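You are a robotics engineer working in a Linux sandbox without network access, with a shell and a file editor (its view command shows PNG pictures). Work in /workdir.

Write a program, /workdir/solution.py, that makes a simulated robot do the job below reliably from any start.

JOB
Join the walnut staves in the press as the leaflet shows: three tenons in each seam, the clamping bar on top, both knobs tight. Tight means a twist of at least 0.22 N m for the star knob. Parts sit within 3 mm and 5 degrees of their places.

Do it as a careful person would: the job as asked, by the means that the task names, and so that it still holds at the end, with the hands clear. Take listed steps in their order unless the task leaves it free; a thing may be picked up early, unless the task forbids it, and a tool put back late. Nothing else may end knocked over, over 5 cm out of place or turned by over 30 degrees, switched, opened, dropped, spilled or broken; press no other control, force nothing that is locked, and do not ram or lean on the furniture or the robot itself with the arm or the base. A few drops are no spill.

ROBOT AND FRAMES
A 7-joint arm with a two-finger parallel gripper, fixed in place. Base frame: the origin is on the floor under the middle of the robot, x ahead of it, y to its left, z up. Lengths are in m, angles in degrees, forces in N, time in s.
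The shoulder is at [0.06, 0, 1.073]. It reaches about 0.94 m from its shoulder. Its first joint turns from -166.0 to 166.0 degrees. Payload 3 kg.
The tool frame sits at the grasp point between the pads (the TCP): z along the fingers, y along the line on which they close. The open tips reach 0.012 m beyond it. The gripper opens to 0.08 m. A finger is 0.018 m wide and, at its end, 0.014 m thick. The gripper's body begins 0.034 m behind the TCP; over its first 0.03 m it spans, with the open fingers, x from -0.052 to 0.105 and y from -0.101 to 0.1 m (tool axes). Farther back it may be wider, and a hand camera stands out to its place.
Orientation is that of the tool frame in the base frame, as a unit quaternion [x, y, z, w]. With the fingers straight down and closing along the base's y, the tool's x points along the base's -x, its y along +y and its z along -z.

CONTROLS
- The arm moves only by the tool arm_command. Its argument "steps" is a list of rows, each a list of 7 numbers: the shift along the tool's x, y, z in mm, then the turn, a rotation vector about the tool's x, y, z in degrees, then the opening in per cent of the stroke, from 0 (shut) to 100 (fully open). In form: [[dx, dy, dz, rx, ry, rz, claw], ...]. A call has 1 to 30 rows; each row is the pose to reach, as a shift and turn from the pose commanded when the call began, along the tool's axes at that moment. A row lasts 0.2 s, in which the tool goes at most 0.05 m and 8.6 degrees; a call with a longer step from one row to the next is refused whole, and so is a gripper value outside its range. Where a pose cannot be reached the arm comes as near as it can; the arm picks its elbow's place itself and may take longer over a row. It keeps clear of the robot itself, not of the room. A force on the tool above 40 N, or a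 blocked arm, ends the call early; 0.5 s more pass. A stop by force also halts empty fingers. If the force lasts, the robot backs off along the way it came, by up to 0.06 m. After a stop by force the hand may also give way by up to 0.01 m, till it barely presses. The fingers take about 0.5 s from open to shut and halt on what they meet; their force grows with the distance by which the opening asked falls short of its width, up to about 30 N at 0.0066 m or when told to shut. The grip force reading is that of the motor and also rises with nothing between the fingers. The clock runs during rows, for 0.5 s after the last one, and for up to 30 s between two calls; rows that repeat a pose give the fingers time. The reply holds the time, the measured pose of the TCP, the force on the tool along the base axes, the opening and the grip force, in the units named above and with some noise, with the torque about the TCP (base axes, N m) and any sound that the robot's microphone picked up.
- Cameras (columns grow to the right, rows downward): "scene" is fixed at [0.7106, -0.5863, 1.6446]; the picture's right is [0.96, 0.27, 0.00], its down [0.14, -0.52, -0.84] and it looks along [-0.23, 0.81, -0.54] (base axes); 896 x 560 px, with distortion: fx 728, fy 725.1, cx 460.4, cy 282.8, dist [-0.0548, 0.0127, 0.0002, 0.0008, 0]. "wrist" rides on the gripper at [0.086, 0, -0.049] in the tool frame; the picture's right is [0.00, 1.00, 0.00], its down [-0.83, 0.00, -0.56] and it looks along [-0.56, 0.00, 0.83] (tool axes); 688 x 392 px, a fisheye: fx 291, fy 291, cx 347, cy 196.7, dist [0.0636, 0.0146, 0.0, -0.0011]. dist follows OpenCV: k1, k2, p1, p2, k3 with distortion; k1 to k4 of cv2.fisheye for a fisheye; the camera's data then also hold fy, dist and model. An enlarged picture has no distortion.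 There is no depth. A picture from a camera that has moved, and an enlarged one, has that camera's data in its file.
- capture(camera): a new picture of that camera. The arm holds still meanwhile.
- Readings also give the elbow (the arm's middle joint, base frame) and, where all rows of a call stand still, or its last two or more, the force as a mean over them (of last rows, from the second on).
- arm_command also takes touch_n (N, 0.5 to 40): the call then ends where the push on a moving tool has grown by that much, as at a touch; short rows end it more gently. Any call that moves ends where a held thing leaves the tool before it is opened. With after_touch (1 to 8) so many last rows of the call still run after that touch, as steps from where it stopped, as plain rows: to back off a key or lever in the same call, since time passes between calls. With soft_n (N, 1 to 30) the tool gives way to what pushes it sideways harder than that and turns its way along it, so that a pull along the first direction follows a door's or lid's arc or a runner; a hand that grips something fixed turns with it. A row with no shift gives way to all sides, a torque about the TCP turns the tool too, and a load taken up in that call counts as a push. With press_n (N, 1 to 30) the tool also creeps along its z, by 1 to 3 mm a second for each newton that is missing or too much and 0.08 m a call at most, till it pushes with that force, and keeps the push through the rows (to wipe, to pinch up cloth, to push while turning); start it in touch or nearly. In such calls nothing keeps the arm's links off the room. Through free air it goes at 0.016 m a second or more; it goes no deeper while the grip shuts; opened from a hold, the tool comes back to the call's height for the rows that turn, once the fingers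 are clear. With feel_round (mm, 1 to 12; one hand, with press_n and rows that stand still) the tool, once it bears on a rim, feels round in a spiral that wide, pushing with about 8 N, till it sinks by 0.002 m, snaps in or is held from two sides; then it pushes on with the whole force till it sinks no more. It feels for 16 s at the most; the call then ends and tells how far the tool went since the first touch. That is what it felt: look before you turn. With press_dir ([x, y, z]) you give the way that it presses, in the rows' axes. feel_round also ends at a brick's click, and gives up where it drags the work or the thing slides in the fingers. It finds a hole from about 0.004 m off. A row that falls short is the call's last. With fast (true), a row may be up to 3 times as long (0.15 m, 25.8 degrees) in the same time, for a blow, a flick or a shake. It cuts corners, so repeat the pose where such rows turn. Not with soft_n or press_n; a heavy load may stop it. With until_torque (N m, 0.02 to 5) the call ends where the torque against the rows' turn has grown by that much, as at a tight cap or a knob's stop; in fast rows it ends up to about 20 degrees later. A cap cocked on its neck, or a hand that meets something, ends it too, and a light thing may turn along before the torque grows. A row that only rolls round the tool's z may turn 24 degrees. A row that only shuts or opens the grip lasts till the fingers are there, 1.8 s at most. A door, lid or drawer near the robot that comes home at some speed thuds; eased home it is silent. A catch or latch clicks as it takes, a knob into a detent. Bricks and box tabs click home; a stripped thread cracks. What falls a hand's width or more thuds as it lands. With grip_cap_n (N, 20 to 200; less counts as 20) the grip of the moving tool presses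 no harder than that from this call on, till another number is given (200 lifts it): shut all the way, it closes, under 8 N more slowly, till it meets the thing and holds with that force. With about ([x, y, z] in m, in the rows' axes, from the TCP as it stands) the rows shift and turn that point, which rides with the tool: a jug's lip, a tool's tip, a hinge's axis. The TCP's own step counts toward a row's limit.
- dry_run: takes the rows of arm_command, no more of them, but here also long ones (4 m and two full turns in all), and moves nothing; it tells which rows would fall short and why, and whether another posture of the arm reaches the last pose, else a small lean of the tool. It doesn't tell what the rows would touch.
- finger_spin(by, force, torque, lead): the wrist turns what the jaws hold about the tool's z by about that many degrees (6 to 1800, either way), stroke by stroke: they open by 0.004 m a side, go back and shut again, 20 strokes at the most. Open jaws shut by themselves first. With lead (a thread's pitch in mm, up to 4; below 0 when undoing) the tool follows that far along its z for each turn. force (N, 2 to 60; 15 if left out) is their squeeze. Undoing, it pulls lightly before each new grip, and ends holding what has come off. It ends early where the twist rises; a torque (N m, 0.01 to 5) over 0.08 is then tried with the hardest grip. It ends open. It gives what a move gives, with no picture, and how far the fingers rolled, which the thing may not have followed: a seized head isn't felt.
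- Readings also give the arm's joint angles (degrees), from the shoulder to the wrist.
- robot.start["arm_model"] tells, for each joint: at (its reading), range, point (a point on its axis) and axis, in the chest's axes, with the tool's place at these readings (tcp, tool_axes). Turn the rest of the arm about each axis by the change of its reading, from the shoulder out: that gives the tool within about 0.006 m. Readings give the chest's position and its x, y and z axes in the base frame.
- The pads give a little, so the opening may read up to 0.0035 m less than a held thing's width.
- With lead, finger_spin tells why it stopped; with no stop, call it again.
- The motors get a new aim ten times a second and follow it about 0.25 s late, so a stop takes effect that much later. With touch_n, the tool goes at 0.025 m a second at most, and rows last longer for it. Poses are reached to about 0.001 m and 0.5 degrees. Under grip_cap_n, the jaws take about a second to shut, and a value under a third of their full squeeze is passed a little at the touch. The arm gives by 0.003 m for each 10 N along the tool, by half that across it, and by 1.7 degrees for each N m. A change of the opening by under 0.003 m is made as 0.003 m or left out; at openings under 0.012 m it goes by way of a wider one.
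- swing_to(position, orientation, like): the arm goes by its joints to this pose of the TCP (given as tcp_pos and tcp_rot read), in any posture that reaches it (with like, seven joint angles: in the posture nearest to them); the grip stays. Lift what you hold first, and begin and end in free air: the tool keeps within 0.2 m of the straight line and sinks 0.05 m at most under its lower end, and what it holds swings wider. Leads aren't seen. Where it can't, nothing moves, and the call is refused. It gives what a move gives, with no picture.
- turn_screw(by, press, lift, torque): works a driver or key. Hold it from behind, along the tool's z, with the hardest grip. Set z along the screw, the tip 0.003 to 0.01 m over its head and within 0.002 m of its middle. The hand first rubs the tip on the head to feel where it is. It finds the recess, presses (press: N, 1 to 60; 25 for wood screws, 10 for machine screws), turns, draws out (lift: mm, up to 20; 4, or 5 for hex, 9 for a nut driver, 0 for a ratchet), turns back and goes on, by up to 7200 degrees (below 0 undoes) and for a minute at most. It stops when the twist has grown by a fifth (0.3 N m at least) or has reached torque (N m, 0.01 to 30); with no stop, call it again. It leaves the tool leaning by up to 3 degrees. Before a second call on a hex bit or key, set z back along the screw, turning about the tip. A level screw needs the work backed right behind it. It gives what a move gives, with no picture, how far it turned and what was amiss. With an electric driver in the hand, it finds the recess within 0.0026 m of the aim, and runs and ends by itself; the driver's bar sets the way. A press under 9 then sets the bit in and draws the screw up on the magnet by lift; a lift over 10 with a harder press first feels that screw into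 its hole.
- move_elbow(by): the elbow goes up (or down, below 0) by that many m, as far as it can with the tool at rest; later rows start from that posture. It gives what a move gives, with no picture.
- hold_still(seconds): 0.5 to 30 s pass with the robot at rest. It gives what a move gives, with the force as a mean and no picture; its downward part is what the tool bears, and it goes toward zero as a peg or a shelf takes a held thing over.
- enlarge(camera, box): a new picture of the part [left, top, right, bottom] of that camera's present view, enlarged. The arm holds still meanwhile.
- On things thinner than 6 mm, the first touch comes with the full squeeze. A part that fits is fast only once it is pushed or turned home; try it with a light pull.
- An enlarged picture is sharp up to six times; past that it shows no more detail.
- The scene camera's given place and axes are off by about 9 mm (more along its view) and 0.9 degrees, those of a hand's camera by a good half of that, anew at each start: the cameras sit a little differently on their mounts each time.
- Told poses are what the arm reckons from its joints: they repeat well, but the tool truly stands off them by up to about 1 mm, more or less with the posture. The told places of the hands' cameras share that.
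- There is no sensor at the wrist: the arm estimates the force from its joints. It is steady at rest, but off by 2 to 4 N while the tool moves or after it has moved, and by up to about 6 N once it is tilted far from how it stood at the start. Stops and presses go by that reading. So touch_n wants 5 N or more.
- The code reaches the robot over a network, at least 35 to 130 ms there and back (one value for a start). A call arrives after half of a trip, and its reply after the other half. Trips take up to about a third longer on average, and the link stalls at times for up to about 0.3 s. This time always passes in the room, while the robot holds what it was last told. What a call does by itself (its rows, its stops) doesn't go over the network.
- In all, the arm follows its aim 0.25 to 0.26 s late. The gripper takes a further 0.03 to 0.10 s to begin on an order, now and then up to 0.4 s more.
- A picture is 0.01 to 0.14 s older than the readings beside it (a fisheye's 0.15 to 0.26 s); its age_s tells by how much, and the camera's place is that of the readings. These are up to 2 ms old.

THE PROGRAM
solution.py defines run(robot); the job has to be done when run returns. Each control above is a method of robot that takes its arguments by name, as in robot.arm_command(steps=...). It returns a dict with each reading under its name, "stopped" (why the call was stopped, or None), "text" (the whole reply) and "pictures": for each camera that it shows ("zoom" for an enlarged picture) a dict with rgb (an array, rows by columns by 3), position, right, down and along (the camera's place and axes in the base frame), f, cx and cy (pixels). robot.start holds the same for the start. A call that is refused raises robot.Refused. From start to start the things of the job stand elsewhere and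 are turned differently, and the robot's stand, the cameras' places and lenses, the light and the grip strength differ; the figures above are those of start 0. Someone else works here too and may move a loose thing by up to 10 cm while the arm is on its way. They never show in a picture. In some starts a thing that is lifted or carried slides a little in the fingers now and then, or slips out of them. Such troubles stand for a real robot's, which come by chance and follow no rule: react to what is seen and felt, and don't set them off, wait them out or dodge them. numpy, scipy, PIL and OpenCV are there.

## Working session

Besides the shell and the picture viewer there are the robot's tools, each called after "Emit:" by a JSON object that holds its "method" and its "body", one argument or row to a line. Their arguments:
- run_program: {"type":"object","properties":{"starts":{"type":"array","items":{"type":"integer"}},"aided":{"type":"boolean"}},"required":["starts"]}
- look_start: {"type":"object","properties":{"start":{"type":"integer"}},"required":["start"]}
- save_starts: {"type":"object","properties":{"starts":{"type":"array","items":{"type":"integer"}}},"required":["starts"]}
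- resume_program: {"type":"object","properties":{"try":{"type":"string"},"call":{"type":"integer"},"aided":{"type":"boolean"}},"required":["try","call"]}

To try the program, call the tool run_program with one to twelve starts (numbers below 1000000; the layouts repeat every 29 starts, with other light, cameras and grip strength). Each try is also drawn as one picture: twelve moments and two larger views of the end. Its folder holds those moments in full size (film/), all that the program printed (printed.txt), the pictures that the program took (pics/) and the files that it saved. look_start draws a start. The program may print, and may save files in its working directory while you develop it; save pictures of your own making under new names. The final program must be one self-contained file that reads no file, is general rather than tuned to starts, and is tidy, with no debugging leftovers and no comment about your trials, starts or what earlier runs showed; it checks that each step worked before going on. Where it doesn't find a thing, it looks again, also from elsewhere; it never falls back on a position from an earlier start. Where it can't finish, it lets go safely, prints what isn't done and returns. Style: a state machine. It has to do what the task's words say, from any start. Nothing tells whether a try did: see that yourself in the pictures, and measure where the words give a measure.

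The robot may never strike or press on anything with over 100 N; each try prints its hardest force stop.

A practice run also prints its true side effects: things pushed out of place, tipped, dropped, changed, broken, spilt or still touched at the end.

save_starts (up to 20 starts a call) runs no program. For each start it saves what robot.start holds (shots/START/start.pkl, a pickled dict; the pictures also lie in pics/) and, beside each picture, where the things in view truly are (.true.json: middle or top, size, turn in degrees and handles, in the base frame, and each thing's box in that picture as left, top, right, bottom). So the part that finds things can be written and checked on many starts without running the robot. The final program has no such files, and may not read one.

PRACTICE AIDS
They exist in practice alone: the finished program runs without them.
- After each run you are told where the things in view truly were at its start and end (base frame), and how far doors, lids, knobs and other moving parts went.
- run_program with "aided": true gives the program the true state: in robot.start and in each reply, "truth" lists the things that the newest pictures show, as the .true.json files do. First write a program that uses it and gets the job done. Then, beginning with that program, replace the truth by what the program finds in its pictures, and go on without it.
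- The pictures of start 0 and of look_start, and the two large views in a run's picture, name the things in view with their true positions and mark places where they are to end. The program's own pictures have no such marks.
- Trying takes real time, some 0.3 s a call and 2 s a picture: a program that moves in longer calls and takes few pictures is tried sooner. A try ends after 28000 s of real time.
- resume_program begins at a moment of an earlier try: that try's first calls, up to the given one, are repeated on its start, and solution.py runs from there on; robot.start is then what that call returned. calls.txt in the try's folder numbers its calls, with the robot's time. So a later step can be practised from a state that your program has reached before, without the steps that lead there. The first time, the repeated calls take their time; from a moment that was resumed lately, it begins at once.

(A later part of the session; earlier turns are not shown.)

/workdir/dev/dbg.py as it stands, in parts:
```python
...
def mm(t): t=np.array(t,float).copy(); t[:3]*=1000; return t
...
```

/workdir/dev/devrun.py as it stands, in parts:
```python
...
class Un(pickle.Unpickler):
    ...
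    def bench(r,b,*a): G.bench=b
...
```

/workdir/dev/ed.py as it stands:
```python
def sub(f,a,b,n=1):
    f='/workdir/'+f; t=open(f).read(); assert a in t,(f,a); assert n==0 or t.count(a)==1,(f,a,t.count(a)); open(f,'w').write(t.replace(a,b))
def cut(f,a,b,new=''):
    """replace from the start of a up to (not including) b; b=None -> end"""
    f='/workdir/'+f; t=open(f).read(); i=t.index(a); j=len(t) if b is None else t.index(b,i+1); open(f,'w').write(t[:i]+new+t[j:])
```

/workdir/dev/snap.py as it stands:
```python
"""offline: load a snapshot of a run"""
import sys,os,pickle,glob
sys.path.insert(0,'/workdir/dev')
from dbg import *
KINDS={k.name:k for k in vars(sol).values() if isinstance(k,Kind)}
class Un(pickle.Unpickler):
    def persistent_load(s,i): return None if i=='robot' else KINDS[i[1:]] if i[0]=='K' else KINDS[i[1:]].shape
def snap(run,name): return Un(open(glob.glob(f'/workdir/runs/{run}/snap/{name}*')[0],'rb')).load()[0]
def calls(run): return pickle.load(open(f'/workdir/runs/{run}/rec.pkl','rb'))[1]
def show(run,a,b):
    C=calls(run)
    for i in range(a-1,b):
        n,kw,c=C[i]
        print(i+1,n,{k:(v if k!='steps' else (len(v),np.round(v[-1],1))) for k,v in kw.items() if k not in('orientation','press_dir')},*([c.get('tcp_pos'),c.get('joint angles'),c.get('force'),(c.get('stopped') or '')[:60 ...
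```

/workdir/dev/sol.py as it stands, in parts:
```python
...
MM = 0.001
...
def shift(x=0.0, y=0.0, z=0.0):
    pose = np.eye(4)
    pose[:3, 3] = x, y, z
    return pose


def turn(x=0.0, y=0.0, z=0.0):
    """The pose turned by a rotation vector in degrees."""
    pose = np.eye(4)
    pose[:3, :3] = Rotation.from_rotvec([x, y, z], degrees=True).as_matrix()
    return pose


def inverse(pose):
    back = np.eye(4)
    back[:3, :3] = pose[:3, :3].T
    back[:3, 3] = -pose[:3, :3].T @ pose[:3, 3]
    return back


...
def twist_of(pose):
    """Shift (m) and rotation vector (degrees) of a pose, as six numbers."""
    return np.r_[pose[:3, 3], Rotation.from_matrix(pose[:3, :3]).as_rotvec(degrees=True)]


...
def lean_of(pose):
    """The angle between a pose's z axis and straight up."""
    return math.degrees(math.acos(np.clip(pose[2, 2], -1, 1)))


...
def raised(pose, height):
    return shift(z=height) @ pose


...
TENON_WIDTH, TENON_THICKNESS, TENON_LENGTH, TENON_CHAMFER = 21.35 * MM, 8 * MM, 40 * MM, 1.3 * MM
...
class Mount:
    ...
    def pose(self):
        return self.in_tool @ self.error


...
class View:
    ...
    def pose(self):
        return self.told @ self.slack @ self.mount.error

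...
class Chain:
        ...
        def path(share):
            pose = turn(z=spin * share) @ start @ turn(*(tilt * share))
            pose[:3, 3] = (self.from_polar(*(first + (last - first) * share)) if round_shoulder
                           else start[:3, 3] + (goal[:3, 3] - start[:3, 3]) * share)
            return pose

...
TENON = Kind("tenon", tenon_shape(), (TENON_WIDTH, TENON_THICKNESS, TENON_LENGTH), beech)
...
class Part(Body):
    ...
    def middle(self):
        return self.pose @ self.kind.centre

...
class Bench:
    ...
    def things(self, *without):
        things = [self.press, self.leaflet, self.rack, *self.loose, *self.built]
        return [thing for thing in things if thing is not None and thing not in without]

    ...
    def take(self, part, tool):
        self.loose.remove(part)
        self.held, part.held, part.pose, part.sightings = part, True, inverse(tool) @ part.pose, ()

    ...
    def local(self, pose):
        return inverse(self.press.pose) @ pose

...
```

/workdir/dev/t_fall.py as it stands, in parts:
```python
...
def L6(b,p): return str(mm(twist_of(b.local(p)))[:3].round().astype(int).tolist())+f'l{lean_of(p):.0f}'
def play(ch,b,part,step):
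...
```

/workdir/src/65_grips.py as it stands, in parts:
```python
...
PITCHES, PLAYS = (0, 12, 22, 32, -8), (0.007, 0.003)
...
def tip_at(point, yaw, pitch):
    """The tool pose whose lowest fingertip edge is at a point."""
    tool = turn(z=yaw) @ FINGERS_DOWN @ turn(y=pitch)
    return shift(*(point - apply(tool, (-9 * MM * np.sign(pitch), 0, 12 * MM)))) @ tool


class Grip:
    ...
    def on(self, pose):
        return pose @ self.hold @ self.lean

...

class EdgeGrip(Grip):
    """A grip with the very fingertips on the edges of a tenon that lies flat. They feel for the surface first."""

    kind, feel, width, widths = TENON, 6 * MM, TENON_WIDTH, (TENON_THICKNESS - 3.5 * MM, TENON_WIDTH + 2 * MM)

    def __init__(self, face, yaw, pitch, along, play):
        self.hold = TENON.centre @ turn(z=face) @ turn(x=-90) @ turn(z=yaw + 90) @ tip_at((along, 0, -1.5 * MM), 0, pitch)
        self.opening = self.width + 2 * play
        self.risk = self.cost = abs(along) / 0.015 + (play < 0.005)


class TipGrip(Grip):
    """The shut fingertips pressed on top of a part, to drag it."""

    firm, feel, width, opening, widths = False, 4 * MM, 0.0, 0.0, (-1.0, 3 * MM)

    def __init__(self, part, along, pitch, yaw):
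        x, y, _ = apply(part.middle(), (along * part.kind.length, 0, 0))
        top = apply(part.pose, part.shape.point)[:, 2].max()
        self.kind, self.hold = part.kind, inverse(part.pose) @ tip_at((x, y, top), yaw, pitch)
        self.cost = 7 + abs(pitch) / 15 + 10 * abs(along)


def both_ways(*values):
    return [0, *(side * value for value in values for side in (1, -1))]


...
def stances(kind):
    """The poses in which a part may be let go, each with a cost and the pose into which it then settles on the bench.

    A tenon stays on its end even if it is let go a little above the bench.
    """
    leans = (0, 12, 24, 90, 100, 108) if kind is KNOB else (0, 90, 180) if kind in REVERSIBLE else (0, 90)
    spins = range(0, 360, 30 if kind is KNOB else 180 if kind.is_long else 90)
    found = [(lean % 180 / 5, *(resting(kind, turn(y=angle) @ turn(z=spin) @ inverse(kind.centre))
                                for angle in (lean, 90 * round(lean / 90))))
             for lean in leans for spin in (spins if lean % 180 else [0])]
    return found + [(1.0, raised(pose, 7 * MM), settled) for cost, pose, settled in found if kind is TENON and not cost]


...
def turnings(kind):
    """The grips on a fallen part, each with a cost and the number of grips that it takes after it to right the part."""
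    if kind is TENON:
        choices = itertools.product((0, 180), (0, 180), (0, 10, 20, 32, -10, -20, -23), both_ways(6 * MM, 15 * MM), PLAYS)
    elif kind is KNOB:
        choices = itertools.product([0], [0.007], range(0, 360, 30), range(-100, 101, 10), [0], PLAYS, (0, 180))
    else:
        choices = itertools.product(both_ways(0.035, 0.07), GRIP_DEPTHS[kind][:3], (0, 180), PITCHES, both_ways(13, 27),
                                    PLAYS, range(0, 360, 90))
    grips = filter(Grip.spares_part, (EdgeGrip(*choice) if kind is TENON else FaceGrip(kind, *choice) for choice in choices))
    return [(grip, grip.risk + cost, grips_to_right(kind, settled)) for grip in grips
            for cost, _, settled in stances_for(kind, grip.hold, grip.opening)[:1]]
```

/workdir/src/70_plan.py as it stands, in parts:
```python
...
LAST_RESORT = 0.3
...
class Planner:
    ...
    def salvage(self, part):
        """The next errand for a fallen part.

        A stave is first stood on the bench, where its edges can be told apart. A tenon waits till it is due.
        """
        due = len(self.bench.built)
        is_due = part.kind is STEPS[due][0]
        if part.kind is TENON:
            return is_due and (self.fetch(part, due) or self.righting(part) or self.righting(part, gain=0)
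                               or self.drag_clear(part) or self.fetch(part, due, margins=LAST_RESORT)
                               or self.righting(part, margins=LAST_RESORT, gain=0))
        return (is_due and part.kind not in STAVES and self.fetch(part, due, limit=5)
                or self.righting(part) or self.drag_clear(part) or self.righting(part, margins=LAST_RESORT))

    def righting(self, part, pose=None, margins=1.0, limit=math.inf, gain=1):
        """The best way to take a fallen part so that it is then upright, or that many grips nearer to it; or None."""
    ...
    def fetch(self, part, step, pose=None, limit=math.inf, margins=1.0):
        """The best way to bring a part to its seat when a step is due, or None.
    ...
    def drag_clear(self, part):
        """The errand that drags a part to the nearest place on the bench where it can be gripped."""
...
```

```bash
cd /workdir && cat src/40_arm.py && sed -n 1,60p src/25_parts.py | head -80; grep -n "HAND_EXTRAS\|def hand_blocks" -A6 src/2*.py src/3*.py | head -50
```

```text
# ---------------------------------------------------------------- the arm


class Trouble(Exception):
    """A step did not work out; the state machine decides what follows."""


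STRIDE, TURN_STRIDE = 0.044, 7.6
LEEWAY = 3.0

# Up to a hub; on through poses of the tool, with the elbow up, or through postures; down to the goal with a swivel.
Route = collections.namedtuple("Route", "hub poses postures goal swivel")


def paced(path, stride):
    """Poses along a path (a function of 0 to 1), at most a stride apart, that start and end gently."""
    shares = np.linspace(0, 1, 13)
    marks = [path(share) for share in shares]
    steps = np.array([twist_of(inverse(a) @ b) for a, b in zip(marks, marks[1:])])
    cost = np.maximum(np.linalg.norm(steps[:, :3], axis=1) / stride, np.linalg.norm(steps[:, 3:], axis=1) / TURN_STRIDE)
    spent = np.r_[0, np.cumsum(cost + 1e-6)]
    for count in itertools.count(1):
        pace = np.minimum(1, (np.minimum(np.arange(count), np.arange(count)[::-1]) + 0.8) / 2.4)
        if pace.sum() >= spent[-1]:
            return [path(share) for share in np.interp(np.cumsum(pace) / pace.sum() * spent[-1], spent, shares)]


def straight(start, goal, stride=STRIDE):
    twist = twist_of(inverse(start) @ goal)
    return paced(lambda share: start @ from_twist(twist * share), stride)


class Chain:
    """The arm's kinematics, for postures with the elbow up. The swivel, the third joint's angle, sets it aside."""

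    LIMIT_MARGIN = np.array([5, 5, 5, 1.5, 5, 5, 4])
    LEAST_BEND = 46.0
    FREE = [0, 1, 3, 4, 5, 6]

    def __init__(self, start):
        model = start["arm_model"]
        chest = shift(*start["chest position"])
        chest[:3, :3] = np.array(start["chest axes"]).T
        self.at = np.array(model["at"], float)
        self.low, self.high = np.array(model["range"], float).T + [self.LIMIT_MARGIN, -self.LIMIT_MARGIN]
        self.low[3] = self.LEAST_BEND
        self.point = apply(chest, model["point"])
        self.axis = unit(model["axis"]) @ chest[:3, :3].T
        tool = shift(*model["tcp"])
        tool[:3, :3] = Rotation.from_matrix(np.array(model["tool_axes"]).T).as_matrix()
        self.tool = chest @ tool
        self.shoulder = self.point[0]

    def place(self, joints):
        """The tool's pose, and each joint's point and axis."""
        turns = Rotation.from_rotvec(self.axis * (joints - self.at)[:, None], degrees=True).as_matrix()
        pose, points, axes = np.eye(4), np.zeros((7, 3)), np.zeros((7, 3))
        for k in range(7):
            points[k], axes[k] = pose[:3, :3] @ self.point[k] + pose[:3, 3], pose[:3, :3] @ self.axis[k]
            link = np.eye(4)
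            link[:3, :3], link[:3, 3] = turns[k], self.point[k] - turns[k] @ self.point[k]
            pose = pose @ link
        return pose @ self.tool, points, axes

    def polar(self, point):
        """A point's bearing from the shoulder, its distance from it on the level, and its height."""
        x, y = point[:2] - self.shoulder[:2]
        return np.array([math.degrees(math.atan2(y, x)), math.hypot(x, y), point[2]])

    def from_polar(self, bearing, distance, height):
        return np.array([self.shoulder[0] + distance * math.cos(math.radians(bearing)),
                         self.shoulder[1] + distance * math.sin(math.radians(bearing)), height])

    def may_reach(self, pose):
        """A quick test of the wrist's distance from the shoulder."""
        crown = pose[:3, 3] - 0.21 * pose[:3, 2] - self.shoulder
        along = crown @ pose[:3, 2]
        return math.hypot(*crown[:2]) > 0.15 and math.hypot(math.sqrt(crown @ crown - along ** 2) - 0.088, along) < 0.715

    def solve(self, pose, swivel=0.0, leeway=0.0):
        """The joint angles for a tool pose, or None if it is out of comfortable reach."""
        roll, low, high = self.roll(pose), self.low - leeway, self.high + np.minimum(leeway, self.LIMIT_MARGIN)
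        if not (self.may_reach(pose) and low[6] + 6 < roll < high[6] - 6):
            return None
        bearing, distance, _ = self.polar(pose[:3, 3] - 0.21 * pose[:3, 2])
        joints = np.array([bearing - 0.7 * swivel, 150 * (distance - 0.5), swivel, 205 - 165 * distance, 0, 55, roll])
        for _ in range(14):
            tool, points, axes = self.place(joints)
            error = np.r_[pose[:3, 3] - tool[:3, 3], 0.3 * Rotation.from_matrix(pose[:3, :3] @ tool[:3, :3].T).as_rotvec()]
            if np.linalg.norm(error) < 1 * MM:
                wrist_may_flip = abs(joints[4]) > 70 and joints[5] < 15
                return joints if np.all((joints >= low) & (joints <= high)) and not wrist_may_flip else None
            slope = np.hstack([np.cross(axes, tool[:3, 3] - points), 0.3 * axes])[self.FREE]
            step = np.degrees(np.linalg.solve(slope @ slope.T + 1e-4 * np.eye(6), slope @ error))
            joints[self.FREE] += step * min(1.0, 25 / np.abs(step).max())
        return None

    def strain(self, pose):
        """How near the joints are to the ends of their ranges at a pose in reach: 0 in the middles, 1 at an end."""
        return np.abs((2 * self.solve(pose) - self.low - self.high) / (self.high - self.low)).max()

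    def roll(self, pose):
        """Roughly the angle of the last joint at a tool pose."""
        return wrap(self.polar(pose[:3, 3] - 0.21 * pose[:3, 2])[0] - heading_of(pose) + 225) - 45

    def sweep(self, start, goal, round_shoulder=False):
        """A way on which the hand turns in the sense that its last joint allows."""
        first, last = self.polar(start[:3, 3]), self.polar(goal[:3, 3])
        estimate = last[0] - first[0] - (self.roll(goal) - self.roll(start))
        spin = estimate + wrap(heading_of(goal) - heading_of(start) - estimate)
        tilt = twist_of(inverse(start) @ turn(z=-spin) @ goal)[3:]

        def path(share):
            pose = turn(z=spin * share) @ start @ turn(*(tilt * share))
            pose[:3, 3] = (self.from_polar(*(first + (last - first) * share)) if round_shoulder
                           else start[:3, 3] + (goal[:3, 3] - start[:3, 3]) * share)
            return pose

        return paced(path, STRIDE)

    def limbs(self, joints):
        """Balls (x, y, z, radius) that fill the wrist and the forearm."""
        tool, points, axes = self.place(joints)
        elbow, wrist, sideways = points[3], points[5], axes[5]
        flange, crown = apply(tool, [(0, 0, -0.13), (0, 0, -0.25)])
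        capsules = [(flange, crown, 0.047), ((flange + 2 * crown) / 3, wrist, 0.052),
                    (wrist, wrist + 0.085 * sideways, 0.055),
                    (wrist + 0.08 * sideways, wrist - 0.22 * axes[4] + 0.03 * sideways, 0.045),
                    (wrist - 0.22 * axes[4], elbow, 0.065)]
        return np.vstack([np.column_stack([np.linspace(start, end, 6), np.full(6, radius)]) for start, end, radius in capsules])


class Arm:
    """Moves the tool to poses of the base frame and keeps the newest readings."""

    FULL_OPENING = 0.08
    ROWS = 30
    SWIVEL_LEAD = 1.05

    def __init__(self, robot):
        self.robot = robot
        self.chain = Chain(robot.start)
        self.note(robot.start)
        self.opening, self.swivel = self.width, 0.0

    def note(self, reply):
        self.pose = shift(*reply["tcp_pos"])
        self.pose[:3, :3] = Rotation.from_quat(reply["tcp_rot"]).as_matrix()
        self.joints = np.array(reply["joint angles"], float)
        self.width, self.moment = reply["width"], np.array(reply["moment"], float)
        self.stopped = reply["stopped"]

    def command(self, moves, **options):
        """One call, through poses given in the tool's frame as it stands."""
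        claw = 100 * min(max(self.opening / self.FULL_OPENING, 0.0), 1.0)
        rows = [[*(twist[:3] / MM), *twist[3:], claw] for twist in map(twist_of, moves)]
        self.note(self.robot.arm_command(steps=np.round(rows, 3).tolist(), **options))

    def follow(self, poses, rest=0, **options):
        """Goes through the poses, one to a row, and rests for some rows. Tells whether it came to the end."""
        poses = [self.pose, *poses, *[poses[-1]] * rest]
        while len(poses) > 1:
            back = inverse(poses[0])
            moves = [back @ pose for pose in poses[1:self.ROWS + 1]]
            moves = list(itertools.takewhile(lambda move: np.trace(move[:3, :3]) > -0.9, moves))
            self.command(moves, **options)
            if self.stopped:
                return False
            poses = poses[len(moves):]
        return True

    def move(self, *goals, rest=0, stride=STRIDE):
        """Straight moves through free air."""
        legs = zip([self.pose, *goals], goals)
        self.run_freely([pose for start, goal in legs for pose in straight(start, goal, stride)], rest)

    def touch(self, *goals, force=8.0):
        """Slow straight moves that end at a touch. Tells how far from the last goal the tool has stayed."""
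        legs = zip([self.pose, *goals], goals)
        self.follow([pose for start, goal in legs for pose in straight(start, goal, 0.005)], rest=2, touch_n=force)
        return np.linalg.norm(self.pose[:3, 3] - goals[-1][:3, 3])

    def own(self, way):
        """A direction of the base frame along the tool's axes."""
        return (way @ self.pose[:3, :3]).tolist()

    def press(self, force, way, rows=5, **options):
        """Pushes with a force along a direction of the base frame."""
        self.command([np.eye(4)] * rows, press_n=force, press_dir=self.own(way), **options)

    def roll(self, angle, **options):
        """Turns the hand about its own axis. Tells whether it came to the end."""
        angles = np.linspace(0, angle, 1 + math.ceil(abs(angle) / 23))[1:]
        return self.follow([self.pose @ turn(z=part) for part in angles], **options)

    def twist_after(self, angle):
        """Rolls the hand by a small angle; gives the torque that then stands against a forward roll."""
        self.command([turn(z=angle)] * 3)
        return -self.moment @ self.pose[:3, 2]

    def travel(self, route):
        if not route:
            raise Trouble("there is no free way for the hand")
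        if self.swivel:
            self.climb(route.hub, self.swivel)
            if route.poses:
                self.set_elbow(0.0)
        self.run_freely([*straight(self.pose, route.hub), *route.poses])
        for joints in route.postures:
            self.swing(self.chain.place(joints)[0], joints)
        self.climb(route.goal, route.swivel, rest=3)

    def swing(self, pose, joints):
        self.note(self.robot.swing_to(position=pose[:3, 3].tolist(), like=joints.tolist(),
                                      orientation=Rotation.from_matrix(pose[:3, :3]).as_quat().tolist()))

    def climb(self, goal, swivel, rest=0):
        """Goes straight to a goal. An elbow that is set aside drifts back meanwhile, so it is set anew on the way."""
        start = self.pose
        way = twist_of(inverse(start) @ goal)
        pieces = 1 + int(np.linalg.norm(way[:3]) / 0.07) * bool(swivel)
        self.set_elbow(swivel)
        for piece in range(1, pieces + 1):
            self.move(start @ from_twist(way * piece / pieces), rest=rest * (piece == pieces))
            if swivel:
                self.set_elbow(swivel)

    def set_elbow(self, swivel):
        """Brings the elbow to where the planner reckons with it, in steps so small that the tool stays."""
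        self.swivel, chain, pose = swivel, self.chain, self.pose
        swivel *= self.SWIVEL_LEAD
        joints = chain.solve(pose, swivel, LEEWAY)
        if joints is None or np.linalg.norm(chain.place(joints)[1][3] - chain.place(self.joints)[1][3]) < 0.025:
            return
        stray = np.linalg.norm(chain.place((joints + self.joints) / 2)[0][:3, 3] - pose[:3, 3])
        for step in np.linspace(self.joints[2], swivel, 1 + math.ceil(math.sqrt(stray / 0.005)))[1:]:
            like = chain.solve(pose, step, LEEWAY)
            if like is not None:
                self.swing(pose, like)

    def run_freely(self, poses, rest=0):
        if not self.follow(poses, rest):
            raise Trouble(f"the arm was stopped: {self.stopped}")

    def rest(self, rows=2):
        if rows:
            self.command([np.eye(4)] * rows)

    def set_opening(self, opening, rows=2):
        self.opening = opening
        self.rest(rows)
# ---------------------------------------------------------------- the kit's measures

TABLE = 0.740
STAVE_LENGTH, STAVE_THICKNESS, STAVE_HEIGHT = 300 * MM, 24 * MM, 56 * MM
MORTISE_PITCH, MORTISE_LENGTH, MORTISE_WIDTH = 100 * MM, 23.2 * MM, 8.2 * MM
TENON_WIDTH, TENON_THICKNESS, TENON_LENGTH, TENON_CHAMFER = 21.35 * MM, 8 * MM, 40 * MM, 1.3 * MM
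TENON_OUT = 19.2 * MM
RACK_LENGTH, RACK_WIDTH, RACK_HEIGHT = 127.6 * MM, 139.6 * MM, 24 * MM
RACK_PITCH_X, RACK_PITCH_Y, RACK_TENON_TOP = 41.75 * MM, 47.7 * MM, 28 * MM
BAR_LENGTH, BAR_WIDTH, BAR_HEIGHT, BAR_HOLE = 390 * MM, 32.1 * MM, 22 * MM, 5 * MM
PRESS_LENGTH, PRESS_WIDTH, PRESS_HEIGHT = 409.4 * MM, 100 * MM, 18 * MM
CHEEK_FROM, CHEEK_TO, CHEEK_INNER, CHEEK_OUTER, CHEEK_HEIGHT = 70 * MM, 120 * MM, 12.3 * MM, 34.35 * MM, 20.2 * MM
STOP_INNER, STOP_OUTER, STOP_SIDE, STOP_HEIGHT = 150.6 * MM, 163.6 * MM, 20 * MM, 12.1 * MM
SCREW_X, SCREW_Y, SCREW_HEAD = 187.9 * MM, 34.9 * MM, 4.05 * MM
ROD_PLACE, ROD_RADIUS, ROD_HEIGHT, ROD_TIP = 174 * MM, 3.95 * MM, 260.5 * MM, 2.95 * MM
KNOB_MEAN, KNOB_LOBE, KNOB_CHAMFER = 18.4 * MM, 2.33 * MM, 1.3 * MM
KNOB_HEIGHT, KNOB_STAR, KNOB_HOLE, KNOB_BOSS = 23 * MM, 13.1 * MM, 4.25 * MM, 10 * MM
LEAFLET_WIDTH, LEAFLET_HEIGHT, LEAFLET_GRID, LEAFLET_RISE = 420 * MM, 299 * MM, 271 * MM, 60.0


def stave_shape(above, below):
    """A stave with mortises in its top, its underside or both. A part's frame lies in the middle of its top, x along it."""
    shape = Shape()
    shape.beam(STAVE_LENGTH, STAVE_THICKNESS, STAVE_HEIGHT)
    for z, face in [(0, UP)] * above + [(-STAVE_HEIGHT, -UP)] * below:
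        for place in (-MORTISE_PITCH, 0, MORTISE_PITCH):
            shape.loop(stadium(MORTISE_LENGTH, MORTISE_WIDTH, 7, place), z, face, tag="mortise")
    return shape


def bar_shape():
    shape = Shape()
    shape.beam(BAR_LENGTH, BAR_WIDTH, BAR_HEIGHT, bevel=0.2 * MM)
    for place in (-ROD_PLACE, ROD_PLACE):
        shape.loop(circle(BAR_HOLE, 20, place), 0, UP, tag="end")
    return shape


def tenon_shape():
    shape = Shape()
    radius, half, cut = TENON_THICKNESS / 2, (TENON_WIDTH - TENON_THICKNESS) / 2, TENON_CHAMFER
    for z, way in ((0, 1), (-TENON_LENGTH, -1)):
        shape.loop(stadium(TENON_WIDTH - 2 * cut, TENON_THICKNESS - 2 * cut, 9), z, way * UP, wall=way, tag="end")
        shape.loop(stadium(TENON_WIDTH, TENON_THICKNESS, 9), z - way * cut, None, wall=way, tag="end")
    for side in (1, -1):
        shape.column(side * half, 0, -TENON_LENGTH + cut, -cut, radius, 1.5 * MM, outward=(side, 0, 0))
    shape.solid((-half - 0.7 * radius, -0.7 * radius, -TENON_LENGTH), (half + 0.7 * radius, 0.7 * radius, 0), cut / 2)
    shape.solid((-half, -radius, cut - TENON_LENGTH), (half, radius, -cut))
    return shape


def rack_shape():
    shape = Shape()
    x, y = RACK_LENGTH / 2, RACK_WIDTH / 2
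    shape.box((-x, -y, -RACK_HEIGHT), (x, y, 0), 3 * MM, foot=0.5, bevel=0.2 * MM)
    return shape


RACK_SLOTS = [shift(i * RACK_PITCH_X, j * RACK_PITCH_Y, RACK_TENON_TOP) for i in (-1, 0, 1) for j in (-1, 0, 1)]

src/25_parts.py:119:def hand_blocks(opening):
src/25_parts.py-120-    """Boxes in the tool frame around the hand's body and its fingers."""
src/25_parts.py-121-    gap = opening / 2
src/25_parts.py-122-    boxes = [((-0.022, -0.103, -0.105), (0.022, 0.103, -0.034))]
src/25_parts.py-123-    for side in (1, -1):
src/25_parts.py-124-        for inner, outer, front, back in ((-0.0006, 0.015, 0.012, -0.011), (0.005, 0.023, -0.009, -0.022),
src/25_parts.py-125-                                          (0.012, 0.029, -0.020, -0.034)):
--
src/25_parts.py:131:HAND_EXTRAS = np.array([((0.066, -0.018, -0.080), (0.112, 0.018, -0.034)),      # the camera
src/25_parts.py-132-                        ((0.020, -0.010, -0.110), (0.080, 0.010, -0.060)),      # its stalk
src/25_parts.py-133-                        ((-0.052, -0.018, -0.100), (-0.020, 0.018, -0.045)),    # the box opposite
src/25_parts.py-134-                        ((-0.030, -0.116, -0.150), (0.030, 0.116, -0.065))])    # cable and buttons
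```

```bash
cd /workdir && python3 - <<'E'
import sys; sys.path.insert(0,'dev')
from snap import *
show('029_start6',555,559)
show('029_start12',1,0)
E
grep -n "its limit" runs/029_start12/log.txt | cut -c1-260; W=200 dev/lg 029_start12 195 240 | grep -v "stock\|rack" | head -30
```

```text
555 swing_to {'position': [0.3201, 0.2347, 0.81], 'like': [103.98986107362438, 10.853733663410003, -52.5, 162.07376742481716, 36.98655979541068, 14.279443844956571, -118.61998565559904]} [0.3199, 0.2346, 0.8101] [99.0, 9.6, -48.7, 162.4, 31.8, 13.6, -114.7] [-0.6, -1.1, 0.1] 
556 enlarge {'camera': 'wrist', 'box': [274, 137, 396, 283]} None None None 
557 arm_command {'steps': (19, array([ 0.2, -0.7, 61.1,  0.4, -0.2,  0.1, 44.2])), 'touch_n': 6.0} [0.3209, 0.2346, 0.7524] [76.6, 22.9, -20.5, 154.7, 65.0, 8.8, -141.4] [0.1, -0.1, 1.1] stopped in row 17: the force on the tool passed its limit at
558 arm_command {'steps': (3, array([0., 0., 0., 0., 0., 0., 0.]))} [0.321, 0.2347, 0.7523] [76.6, 22.9, -20.4, 154.6, 65.1, 8.8, -141.5] [-0.1, -0.6, 1.0] 
559 arm_command {'steps': (6, array([ -0.1,   0. , -30. ,   0. ,   0. ,   0. ,   0. ]))} [0.3209, 0.2346, 0.7819] [84.9, 16.3, -30.9, 159.0, 50.6, 11.0, -129.4] [0.1, -0.6, 1.6] 
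123:[206 399s]       stop: stopped in row 5: the force on the tool passed its limit at 40 N (the readings are from after the stop); the commanded pose is now the measured one heard: None F [0.0, -1.2, 2.5] w 0.0 at [  95.4 -101.8    5.4]
[199 380s] fallen tenon [110.6 -92.8 -14.3] (array([130.2, -88.4, -14.3, 62.8, 80.2, 85.9]), 89, (0.94))
[199 380s] cpu 7s
[199 380s] choose
[199 380s] errand drag tenon TipG at [130.2 -88.4 -14.3 62.8 80.2 85.9] lean89 o-3 slant15 l0 sw0 m0.3 cost8.0 -> [14.3 -119.5 -14.3 62.8 80.2 85.9]
[199 380s] approach
[202 391s] confirm True [130 -88.2 -14.3 59.6 82.4 82.5] 0.83
[202 391s] grasp
[203 395s] stop: stopped in row 16: the force on the tool changed by as much as was asked; the commanded pose now lies on the row's line, as far along as the tool got heard: None F [-0.3, 1.2, 1.5] w 
[203 395s] touch [1.8 0 -4.3 -0.2 -0.1 0] F [-0.3, 1.2, 1.5] w 0.0
[204 396s] drag
[205 398s] press {} F [-1.8, 1.0, 5.9] w 0.0
[206 399s] stop: stopped in row 5: the force on the tool passed its limit at 40 N (the readings are from after the stop); the commanded pose is now the measured one heard: None F [0.0, -1.2, 2.5] w 0.
[207 401s] survey
[226 424s] leaflet [-318.3 147.7 -11.1 59.2 -1.3 -2.8]
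[237 446s] fallen tenon [100.4 -94.2 -14.8] (array([117 , -90.8, -14.2, 62.2, 80.2, 85.8]), 89, (0.94))
[237 446s] cpu 6s
[237 446s] choose
[237 446s] errand drag tenon TipG at [117 -90.8 -14.2 62.2 80.2 85.8] lean89 o-3 slant15 l0 sw0 m0.3 cost8.0 -> [39.7 -111.5 -14.2 62.2 80.2 85.8]
[237 446s] approach
[240 456s] confirm True [116.8 -90.7 -14.3 59.6 82.5 82.6] 0.85
[240 456s] grasp
```

```bash
cd /workdir && cat dev/t_fall.py; cat dev/t_plan.py; cat dev/both.sh; cat dev/ed.py
```

```text
# offline: fallen parts at random places
from t_plan import *
def built_to(b,step):
    for i in range(step):
        kind,place=STEPS[i]; p=[q for q in b.loose if q.kind is kind][0]; b.loose.remove(p); p.pose=b.press.pose@place; b.built.append(p)
def L6(b,p): return str(mm(twist_of(b.local(p)))[:3].round().astype(int).tolist())+f'l{lean_of(p):.0f}'
def play(ch,b,part,step):
    pl=Planner(ch,b); out=[]; tool=b.press.pose@shift(0,-0.1,0.35)@FINGERS_DOWN; sw=0
    for n in range(6):
        t0=time.time(); e=pl.next_errand()
        if not e: out.append('STUCK'); break
        if e.part is not part and not part.sightings and lean_of(part.pose)<5: out.append('ok'); break
        g=e.grip; p=e.part
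        d=f'{e.way}({p.kind.name[:3]} sl{slant_of(g.on(p.pose)):.0f} r{getattr(g,"risk",g.cost):.1f} m{e.margins}'
        try:
            if not pl.route(NS(pose=tool,swivel=sw,opening=g.opening,width=0),g.way_up(p.pose)[-1],e.swivel): raise Trouble('no way there')
            if e.way==DRAG:
                p.pose=resting(p.kind,e.goal); tool=raised(g.on(p.pose),0.06); sw=e.swivel; d+=' '+L6(b,p.pose)
            else:
                tool=raised(g.on(p.pose),0.03); b.take(p,g.on(p.pose)@inverse(g.lean))
                r=pl.delivery(e,NS(pose=tool,swivel=e.swivel,opening=0,width=g.width)) if e.way!=SLIDE else NS(swivel=0,postures=[])
                goal=raised(e.goal@inverse(p.pose),SEAT_DEPTH[p.kind]+2*HOVER if e.way==SEAT else 0.04)
                d+=f' sl{slant_of(goal):.0f} '+L6(b,e.goal); sw=r.swivel
                if e.way==SEAT: out.append(d+f' {time.time()-t0:.0f}s) ok'); break
                b.put(e.goal@inverse(p.pose),b.loose); tool=raised(goal,clear_height(p.kind,p.pose)-0.04)
                if p.kind is KNOB: l=lean_of(p.pose); ax=unit(np.cross(UP,p.pose[:3,2])); m=shift(*p.middle()[:3,3]); p.pose=resting(KNOB,m@turn(*ax*(90*round(l/90)-l))@inverse(m)@p.pose) if l>1 else p.pose
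                p.sightings=[1] if lean_of(p.pose)>5 or p.kind is TENON else ()
        except Trouble as t: out.append(d+f' TROUBLE {t})'); break
        out.append(d+f' {time.time()-t0:.0f}s)')
    return ' '.join(out)
CASES={'t2':(TENON,2,turn(x=90)),'t6':(TENON,6,turn(x=90)),'t10':(TENON,10,turn(x=90)),'tup':(TENON,6,np.eye(4)),'side':(INNER_STAVE,4,turn(x=90)),'lastside':(LAST_STAVE,12,turn(x=90)),'firstflip':(FIRST_STAVE,0,turn(x=180)),'lastflip':(LAST_STAVE,12,turn(x=180)),
       'bar':(BAR,13,turn(x=90)),'bar0':(BAR,0,turn(x=90)),'knobflip':(KNOB,15,turn(x=180)),'knobedge':(KNOB,15,turn(y=90)@turn(z=30)),'knobtilt':(KNOB,15,turn(y=54)@turn(z=30))}
if __name__=='__main__':
  rng=np.random.default_rng(int(sys.argv[2]))
  for name in sys.argv[1].split(','):
    kind,step,tilt=CASES[name]
    for s in rng.choice(29,int(sys.argv[3]),replace=False):
        ch,b=world(s); built_to(b,step)
        if step<13 and kind is not BAR:
            bar=[q for q in b.loose if q.kind is BAR][0]; bar.pose=resting(BAR,b.press.pose@shift(0,-0.15))
        part=[q for q in b.loose if q.kind is kind][0]; b.loose.remove(part); room=Room(ch,b.obstacles(b.surroundings))
        while True:
            pose=resting(kind,b.press.pose@upright(*((rng.uniform(-0.2,0.52),rng.uniform(-0.22,0.1)) if kind is TENON else (rng.uniform(-0.45,0.45),rng.uniform(-0.22,0.2))),0,rng.uniform(0,360))@tilt@inverse(kind.centre))
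            if room.body_gap(pose,kind.shape)>0.002 and b.on_top(Part(kind,pose).outline()): break
        part.pose=pose; part.sightings=[1]; b.loose.append(part)
        print(name,s,L6(b,part.middle()),f'gap{room.body_gap(pose,kind.shape)*1000:.0f}',play(ch,b,part,step),flush=True)
from dbg import *
import time
from types import SimpleNamespace as NS
L=pickle.load(open('dev/layouts.pkl','rb'))
def world(s,rng=None):
    P,T=L[s]; st=pickle.load(open(f'shots/{s}/start.pkl','rb')); ch=Chain(st)
    b=Bench(Body(press_shape(),P.copy()),ch.shoulder)
    b.leaflet=Body(leaflet_shape(),P@shift(0.06 if s==9 else -0.36,-0.009)@LEAFLET_LINE)
    ten=[t for t in T if 'tenon' in t['name']]; c=np.mean([t['centre'] for t in ten],0)
    b.rack=Part(RACK,upright(*c[:2],TABLE+RACK_HEIGHT,ten[0]['yaw'])); b.loose=[Part(TENON,b.rack.pose@k) for k in RACK_SLOTS]
    outer=[FIRST_STAVE,LAST_STAVE]
    for t in T:
        n=t['name']
        if 'tenon' in n: continue
        k=outer.pop(0) if 'outer' in n else INNER_STAVE if 'inner' in n else BAR if 'bar' in n else KNOB
        b.loose.append(Part(k,upright(*t['centre'][:2],TABLE+k.height,t['yaw'])))
    return ch,b
def describe(e,b):
    g=e.grip; tw=twist_of(inverse(turn(z=yaw_of(g.hold))@FINGERS_DOWN)@g.hold)
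    d=f"{e.part.kind.name[:5]}"
    x=[f'o{g.hold[0,3]*1000:.0f}'*bool(g.hold[0,3]),f'p{tw[4]:.0f}'*bool(abs(tw[4])>1),f'l{twist_of(g.lean)[3]:.0f}'*bool(abs(twist_of(g.lean)[3])>1),f'd{-g.hold[2,3]*1000:.0f}'*bool(abs(-g.hold[2,3]-GRIP_DEPTHS[e.part.kind][0])>1e-6)]
    d+=''.join(x)+'k'*bool(abs(g.width-GRIP_WIDTH[e.part.kind])>1e-4)+f's{e.swivel:.0f}'*bool(e.swivel)
    if e.way!=SEAT:
        a,c=b.local(e.part.pose),b.local(e.goal); d='['+d+' '+e.way+f" {a[0,3]:.2f},{a[1,3]:.2f}>{c[0,3]:.2f},{c[1,3]:.2f},{yaw_of(c):.0f}]"
    return d
def simulate(ch,b,routes=True,hook=None):
    pl=Planner(ch,b); out=[]; tool=b.press.pose@shift(0,0,0.35)@FINGERS_DOWN; t0=time.time(); rows=0; sw=0
    for n in range(30):
        if len(b.built)==len(STEPS): break
        if hook: hook(b,n)
        e=pl.next_errand()
        if not e: out.append('STUCK at '+STEPS[len(b.built)][0].name); break
        d=describe(e,b); part=e.part; k=part.kind
        r=pl.route(NS(pose=tool,swivel=sw,opening=e.grip.opening,width=0),raised(e.grip.on(part.pose),LOOK_HEIGHT[k]),e.swivel); d+='' if r else ' NOROUTE'; d+='j'*bool(r and r.postures)
        b.loose.remove(part); tool=raised(e.grip.on(part.pose),0.035); part.pose=inverse(e.grip.hold); b.held=part; sw=e.swivel
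        if e.way not in (SLIDE,DRAG):
            way=e.way; r=pl.delivery(e,NS(pose=tool,swivel=e.swivel,opening=0,width=e.grip.width)); sw=r.swivel; d+=' CHANGED'*(way!=e.way)
            rows+=len(r.poses); z=r.hub[2,3]; d+='J'*bool(len(r.postures)); y=min([b.local(p)[1,3] for p in r.poses]+[0]); d+=f'y{y*100:.0f}'*bool(y<-0.18)
        b.held=None; part.pose=e.goal; (b.built if e.way==SEAT else b.loose).append(part); tool=raised(e.goal@e.grip.hold,LOOK_HEIGHT[k])
        if d!='tenon': out.append(d)
    return ' '.join(out)+f' ({time.time()-t0:.0f}s, {rows} rows)'
if __name__=='__main__':
    for s in (map(int,sys.argv[1:]) if sys.argv[1:] else range(29)):
        print(s,simulate(*world(s)),flush=True)
#!/bin/bash
# both.sh script args... : splits args over two processes
s=$1; shift; a=(); b=(); i=0; for x in "$@"; do if (( i%2 )); then b+=($x); else a+=($x); fi; i=$((i+1)); done
export OMP_NUM_THREADS=1 OPENBLAS_NUM_THREADS=1
python3 $s "${a[@]}" > /tmp/p0.txt 2>&1 & python3 $s "${b[@]}" > /tmp/p1.txt 2>&1; wait; cat /tmp/p0.txt /tmp/p1.txt
def sub(f,a,b,n=1):
    f='/workdir/'+f; t=open(f).read(); assert a in t,(f,a); assert n==0 or t.count(a)==1,(f,a,t.count(a)); open(f,'w').write(t.replace(a,b))
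def cut(f,a,b,new=''):
    """replace from the start of a up to (not including) b; b=None -> end"""
    f='/workdir/'+f; t=open(f).read(); i=t.index(a); j=len(t) if b is None else t.index(b,i+1); open(f,'w').write(t[:i]+new+t[j:])
```

```bash
cd /workdir && python3 - <<'E'
import sys; sys.path.insert(0,'dev')
from snap import *
show('029_start12',202,207)
show('029_start12',240,246)
j=snap('029_start12','204_drag'); b=j.bench
for p in b.things(): print(getattr(getattr(p,'kind',None),'name',None),np.round(mm(twist_of(b.local(p.pose)))))
E
```

```text
202 enlarge {'camera': 'wrist', 'box': [263, 170, 410, 307]} None None None 
203 arm_command {'steps': (18, array([-16.8,   0.1,  56.8,   1.6,   4.3,   0.4,   0. ])), 'touch_n': 6.0} [0.5137, 0.1007, 0.7631] [13.1, 28.5, -2.0, 129.3, 12.2, 40.5, 15.8] [-0.3, 1.2, 1.5] stopped in row 16: the force on the tool changed by as much 
204 arm_command {'steps': (3, array([0., 0., 0., 0., 0., 0., 0.]))} [0.5138, 0.1007, 0.7631] [13.1, 28.5, -2.0, 129.3, 12.2, 40.5, 15.8] [-0.4, 1.3, 1.1] 
205 arm_command {'steps': (5, array([0., 0., 0., 0., 0., 0., 0.])), 'press_n': 6.0} [0.514, 0.1007, 0.763] [13.1, 28.6, -1.9, 129.3, 12.2, 40.4, 15.7] [-1.8, 1.0, 5.9] 
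206 arm_command {'steps': (22, array([ 57.7, 103.7,  17. ,  -0. ,  -0. ,   0.1,   0. ])), 'press_n': 6.0} [0.5106, 0.1145, 0.7632] [14.1, 28.4, -1.3, 129.6, 12.6, 39.9, 17.1] [0.0, -1.2, 2.5] stopped in row 5: the force on the tool passed its limit at 
207 arm_command {'steps': (4, array([ 17.6,  -1.3, -52.1,   0. ,   0. ,   0. ,   0. ]))} [0.5105, 0.1147, 0.8182] [14.5, 20.4, -2.0, 131.2, 11.1, 46.1, 18.7] [-0.7, -2.4, 1.4] 
240 enlarge {'camera': 'wrist', 'box': [265, 171, 412, 308]} None None None 
241 arm_command {'steps': (18, array([-17. ,   1. ,  56.3,   1. ,   3.8,   0. ,   0. ])), 'touch_n': 6.0} [0.512, 0.1142, 0.7631] [-1.4, 29.2, 12.9, 129.6, 0.8, 39.1, 25.0] [-0.7, -1.7, 3.7] stopped in row 17: the force on the tool changed by as much 
242 arm_command {'steps': (3, array([0., 0., 0., 0., 0., 0., 0.]))} [0.5119, 0.1142, 0.7631] [-1.4, 29.2, 12.9, 129.6, 0.8, 39.1, 25.0] [-0.8, -1.6, 2.9] 
243 arm_command {'steps': (5, array([0., 0., 0., 0., 0., 0., 0.])), 'press_n': 6.0} [0.5123, 0.1142, 0.763] [-1.4, 29.3, 12.9, 129.6, 0.8, 39.1, 25.0] [-1.5, -1.8, 5.2] 
244 arm_command {'steps': (16, array([38.6, 69.1, 11.4,  0.1, -0. ,  0. ,  0. ])), 'press_n': 6.0} [0.4911, 0.1906, 0.7628] [4.7, 29.8, 15.7, 129.7, 2.5, 37.5, 32.3] [0.9, -3.5, 6.0] 
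245 arm_command {'steps': (4, array([ 17.3,  -1.3, -52.2,   0. ,   0. ,   0. ,   0. ]))} [0.4906, 0.1913, 0.8164] [3.6, 21.9, 17.3, 131.2, 4.6, 43.8, 31.7] [-0.6, -1.8, 0.6] 
246 arm_command {'steps': (16, array([  64. , -351.1, -326.6,   -2.6,  -12.2,    5.7,    0. ]))} [0.4453, -0.1521, 1.1548] [-16.2, -22.3, -4.6, 128.3, -1.7, 80.1, 0.6] [1.3, -0.3, 2.2] 
None [0. 0. 0. 0. 0. 0.]
None [-318.  148.  -11.   59.   -1.   -3.]
rack [363. -55.   8.   0.  -0.   7.]
inner stave [ 185. -175.   37.   -0.   -0.  177.]
inner stave [-419.  -73.   38.    0.    0.   91.]
last outer stave [-364.  -72.   38.    0.    0.   86.]
knob [ -32. -177.    5.    0.    0.  -20.]
knob [-241.  -80.    5.   -0.   -0.   60.]
bar [281. 101.   4.   0.  -0.   0.]
tenon [316. -12.  36.   0.  -0.   6.]
tenon [ 368. -102.   36.    0.   -0.    6.]
tenon [363. -55.  36.   0.  -0.   6.]
tenon [357.  -7.  36.   0.  -0.   6.]
tenon [410. -97.  36.   0.  -0.   6.]
tenon [404. -50.  36.   0.  -0.   6.]
tenon [399.  -3.  36.   0.  -0.   6.]
first outer stave [-0. -0. 56.  0.  0.  0.]
tenon [-100.    0.   75.    0.   -0.    0.]
```

```bash
cd /workdir && cp -r src dev/src_v6 && PYTHONPATH=dev python3 - <<'E'
from ed import *
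cut('src/65_grips.py','class EdgeGrip','class TipGrip','''class EdgeGrip(Grip):
    """A grip with the very fingertips on the edges or the ends of a tenon that lies flat. They feel for the surface first."""

    kind, feel = TENON, 6 * MM

    def __init__(self, face, yaw, pitch, along, play):
        self.hold = TENON.centre @ turn(z=face) @ turn(x=-90) @ turn(z=yaw + 90) @ tip_at((along, 0, -1.5 * MM), 0, pitch)
        self.width = TENON_LENGTH if yaw % 180 else TENON_WIDTH
        self.widths = TENON_THICKNESS - 3.5 * MM, self.width + 2 * MM
        self.opening = self.width + 2 * play
        self.risk = self.cost = abs(along) / 0.015 + (play < 0.005)


''')
sub('src/65_grips.py','''        choices = itertools.product((0, 180), (0, 180), (0, 10, 20, 32, -10, -20, -23), both_ways(6 * MM, 15 * MM), PLAYS)
''','''        pitches = (0, 10, 20, 32, 42, -10, -20, -23)
        choices = [*itertools.product((0, 180), (0, 180), pitches, both_ways(6 * MM, 15 * MM), PLAYS),
                   *itertools.product((0, 180), (90, 270), pitches, both_ways(6 * MM), PLAYS)]
''')
sub('src/65_grips.py','''    A tenon stays on its end even if it is let go a little above the bench.
''','''    A tenon keeps its stance even if it is let go a little above the bench.
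''')
sub('src/65_grips.py','''found + [(1.0, raised(pose, 7 * MM), settled) for cost, pose, settled in found if kind is TENON and not cost]''',
'''found + [(cost + 1, raised(pose, 7 * MM), settled) for cost, pose, settled in found if kind is TENON]''')
sub('src/70_plan.py','''                               or self.drag_clear(part) or self.fetch(part, due, margins=LAST_RESORT)
                               or self.righting(part, margins=LAST_RESORT, gain=0))''','''                               or self.fetch(part, due, margins=LAST_RESORT)
                               or self.righting(part, margins=LAST_RESORT, gain=0) or self.drag_clear(part))''')
sub('dev/t_fall.py','''b.take(p,g.on(p.pose)@inverse(g.lean))
''','''b.take(p,g.on(p.pose)@inverse(g.lean))
                if isinstance(g,EdgeGrip): p.pose=shift(*np.random.normal(0,0.4*MM,2),-np.random.uniform(2,3.6)*MM)@p.pose@turn(*np.random.normal(0,0.8,3))
''')
sub('dev/t_fall.py','''d=f'{e.way}({p.kind.name[:3]} sl''','''d=f'{e.way}({p.kind.name[:3]} w{g.width*1000:.0f} sl''')
sub('dev/t_fall.py','''        part.pose=pose; part.sightings=[1]; b.loose.append(part)
''','''        part.pose=pose; part.sightings=[1]; b.loose.append(part)
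        if kind is TENON and len(sys.argv)>4: b.loose=[q for q in b.loose if q.kind is not TENON or q is part]
''')
E
./build.sh && cat > dev/t_snapfall.py <<'E'
from t_fall import *
from snap import snap
for run,name in [('029_start6','363_choose'),('029_start6','129_choose'),('029_start7','178_choose'),('029_start7','444_choose'),('029_start8','495_choose'),('029_start10','444_choose'),('029_start12','199_choose'),('029_start12','579_choose')]:
    j=snap(run,name); b=j.bench; b.shunned.clear()
    part=[p for p in b.loose if p.sightings and lean_of(p.pose)>20][0]
    print(run,name,L6(b,part.middle()),play(j.arm.chain,b,part,0),flush=True)
E
time python3 dev/t_snapfall.py
```

```text
029_start6 363_choose [202, -168, -14]l90 turn(ten w40 sl6 r0.0 m1.0 sl1 [380, 40, -7]l90 1s) turn(ten w40 sl5 r0.0 m1.0 sl0 [420, 130, -14]l90 0s) turn(ten w21 sl23 r1.0 m1.0 sl67 [343, 50, 29]l0 1s) turn(ten w21 sl23 r1.0 m1.0 sl67 [461, 130, 29]l0 0s) seat(ten w8 sl0 r0.0 m1.0 sl0 [0, 0, 187]l0 0s) ok
029_start6 129_choose [202, -168, -14]l90 turn(ten w40 sl6 r0.0 m1.0 sl1 [380, 70, -7]l90 1s) turn(ten w21 sl20 r1.0 m1.0 sl20 [379, 50, -7]l90 0s) turn(ten w21 sl23 r1.0 m1.0 sl67 [339, 2, -11]l180 0s) seat(ten w8 sl0 r0.0 m1.0 sl0 [-100, 0, 75]l0 0s) ok
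029_start7 178_choose [332, -207, -15]l90 drag(ten w0 sl0 r7.0 m0.3 [367, -207, -13]l90 1s) turn(ten w21 sl23 r1.0 m1.0 sl68 [403, -167, 29]l0 0s) seat(ten w8 sl0 r0.0 m1.0 sl0 [0, 0, 75]l0 0s) ok
029_start7 444_choose [349, -196, -13]l90 turn(ten w40 sl9 r0.0 m1.0 sl1 [380, 70, -7]l90 0s) turn(ten w40 sl7 r0.0 m1.0 sl0 [266, -115, -14]l90 0s) turn(ten w21 sl23 r1.0 m1.0 sl67 [441, 70, -11]l180 0s) turn(ten w21 sl23 r1.0 m1.0 sl68 [200, -140, -11]l180 0s) seat(ten w8 sl0 r0.0 m1.0 sl0 [0, 0, 187]l0 0s) ok
029_start8 495_choose [215, -107, -13]l91 turn(ten w40 sl7 r0.0 m1.0 sl1 [208, -107, -7]l90 0s) turn(ten w21 sl23 r1.0 m1.0 sl66 [160, -111, -11]l180 0s) seat(ten w8 sl0 r0.0 m1.0 sl0 [100, 0, 187]l0 0s) ok
029_start10 444_choose [292, 6, -15]l90 turn(ten w40 sl0 r0.0 m1.0 sl1 [180, 160, -7]l90 0s) seat(ten w8 sl0 r0.0 m1.0 sl0 [-100, 0, 187]l0 0s) ok
029_start12 199_choose [111, -95, -15]l89 drag(ten w0 sl15 r8.0 m0.3 [150, -88, -13]l89 0s) turn(ten w40 sl16 r0.0 m1.0 sl19 [-119, -120, -7]l90 0s) turn(ten w21 sl23 r1.0 m1.0 sl67 [-99, -142, -11]l180 0s) seat(ten w8 sl0 r0.0 m1.0 sl0 [0, 0, 75]l0 0s) ok
029_start12 579_choose [376, -177, -14]l90 turn(ten w40 sl4 r0.0 m1.0 sl10 [241, -120, -7]l90 0s) turn(ten w21 sl23 r1.0 m1.0 sl67 [100, -139, 29]l0 1s) seat(ten w8 sl0 r0.0 m1.0 sl0 [100, 0, 187]l0 0s) ok
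real	0m10.774s
user	0m10.574s
sys	0m0.367s
```

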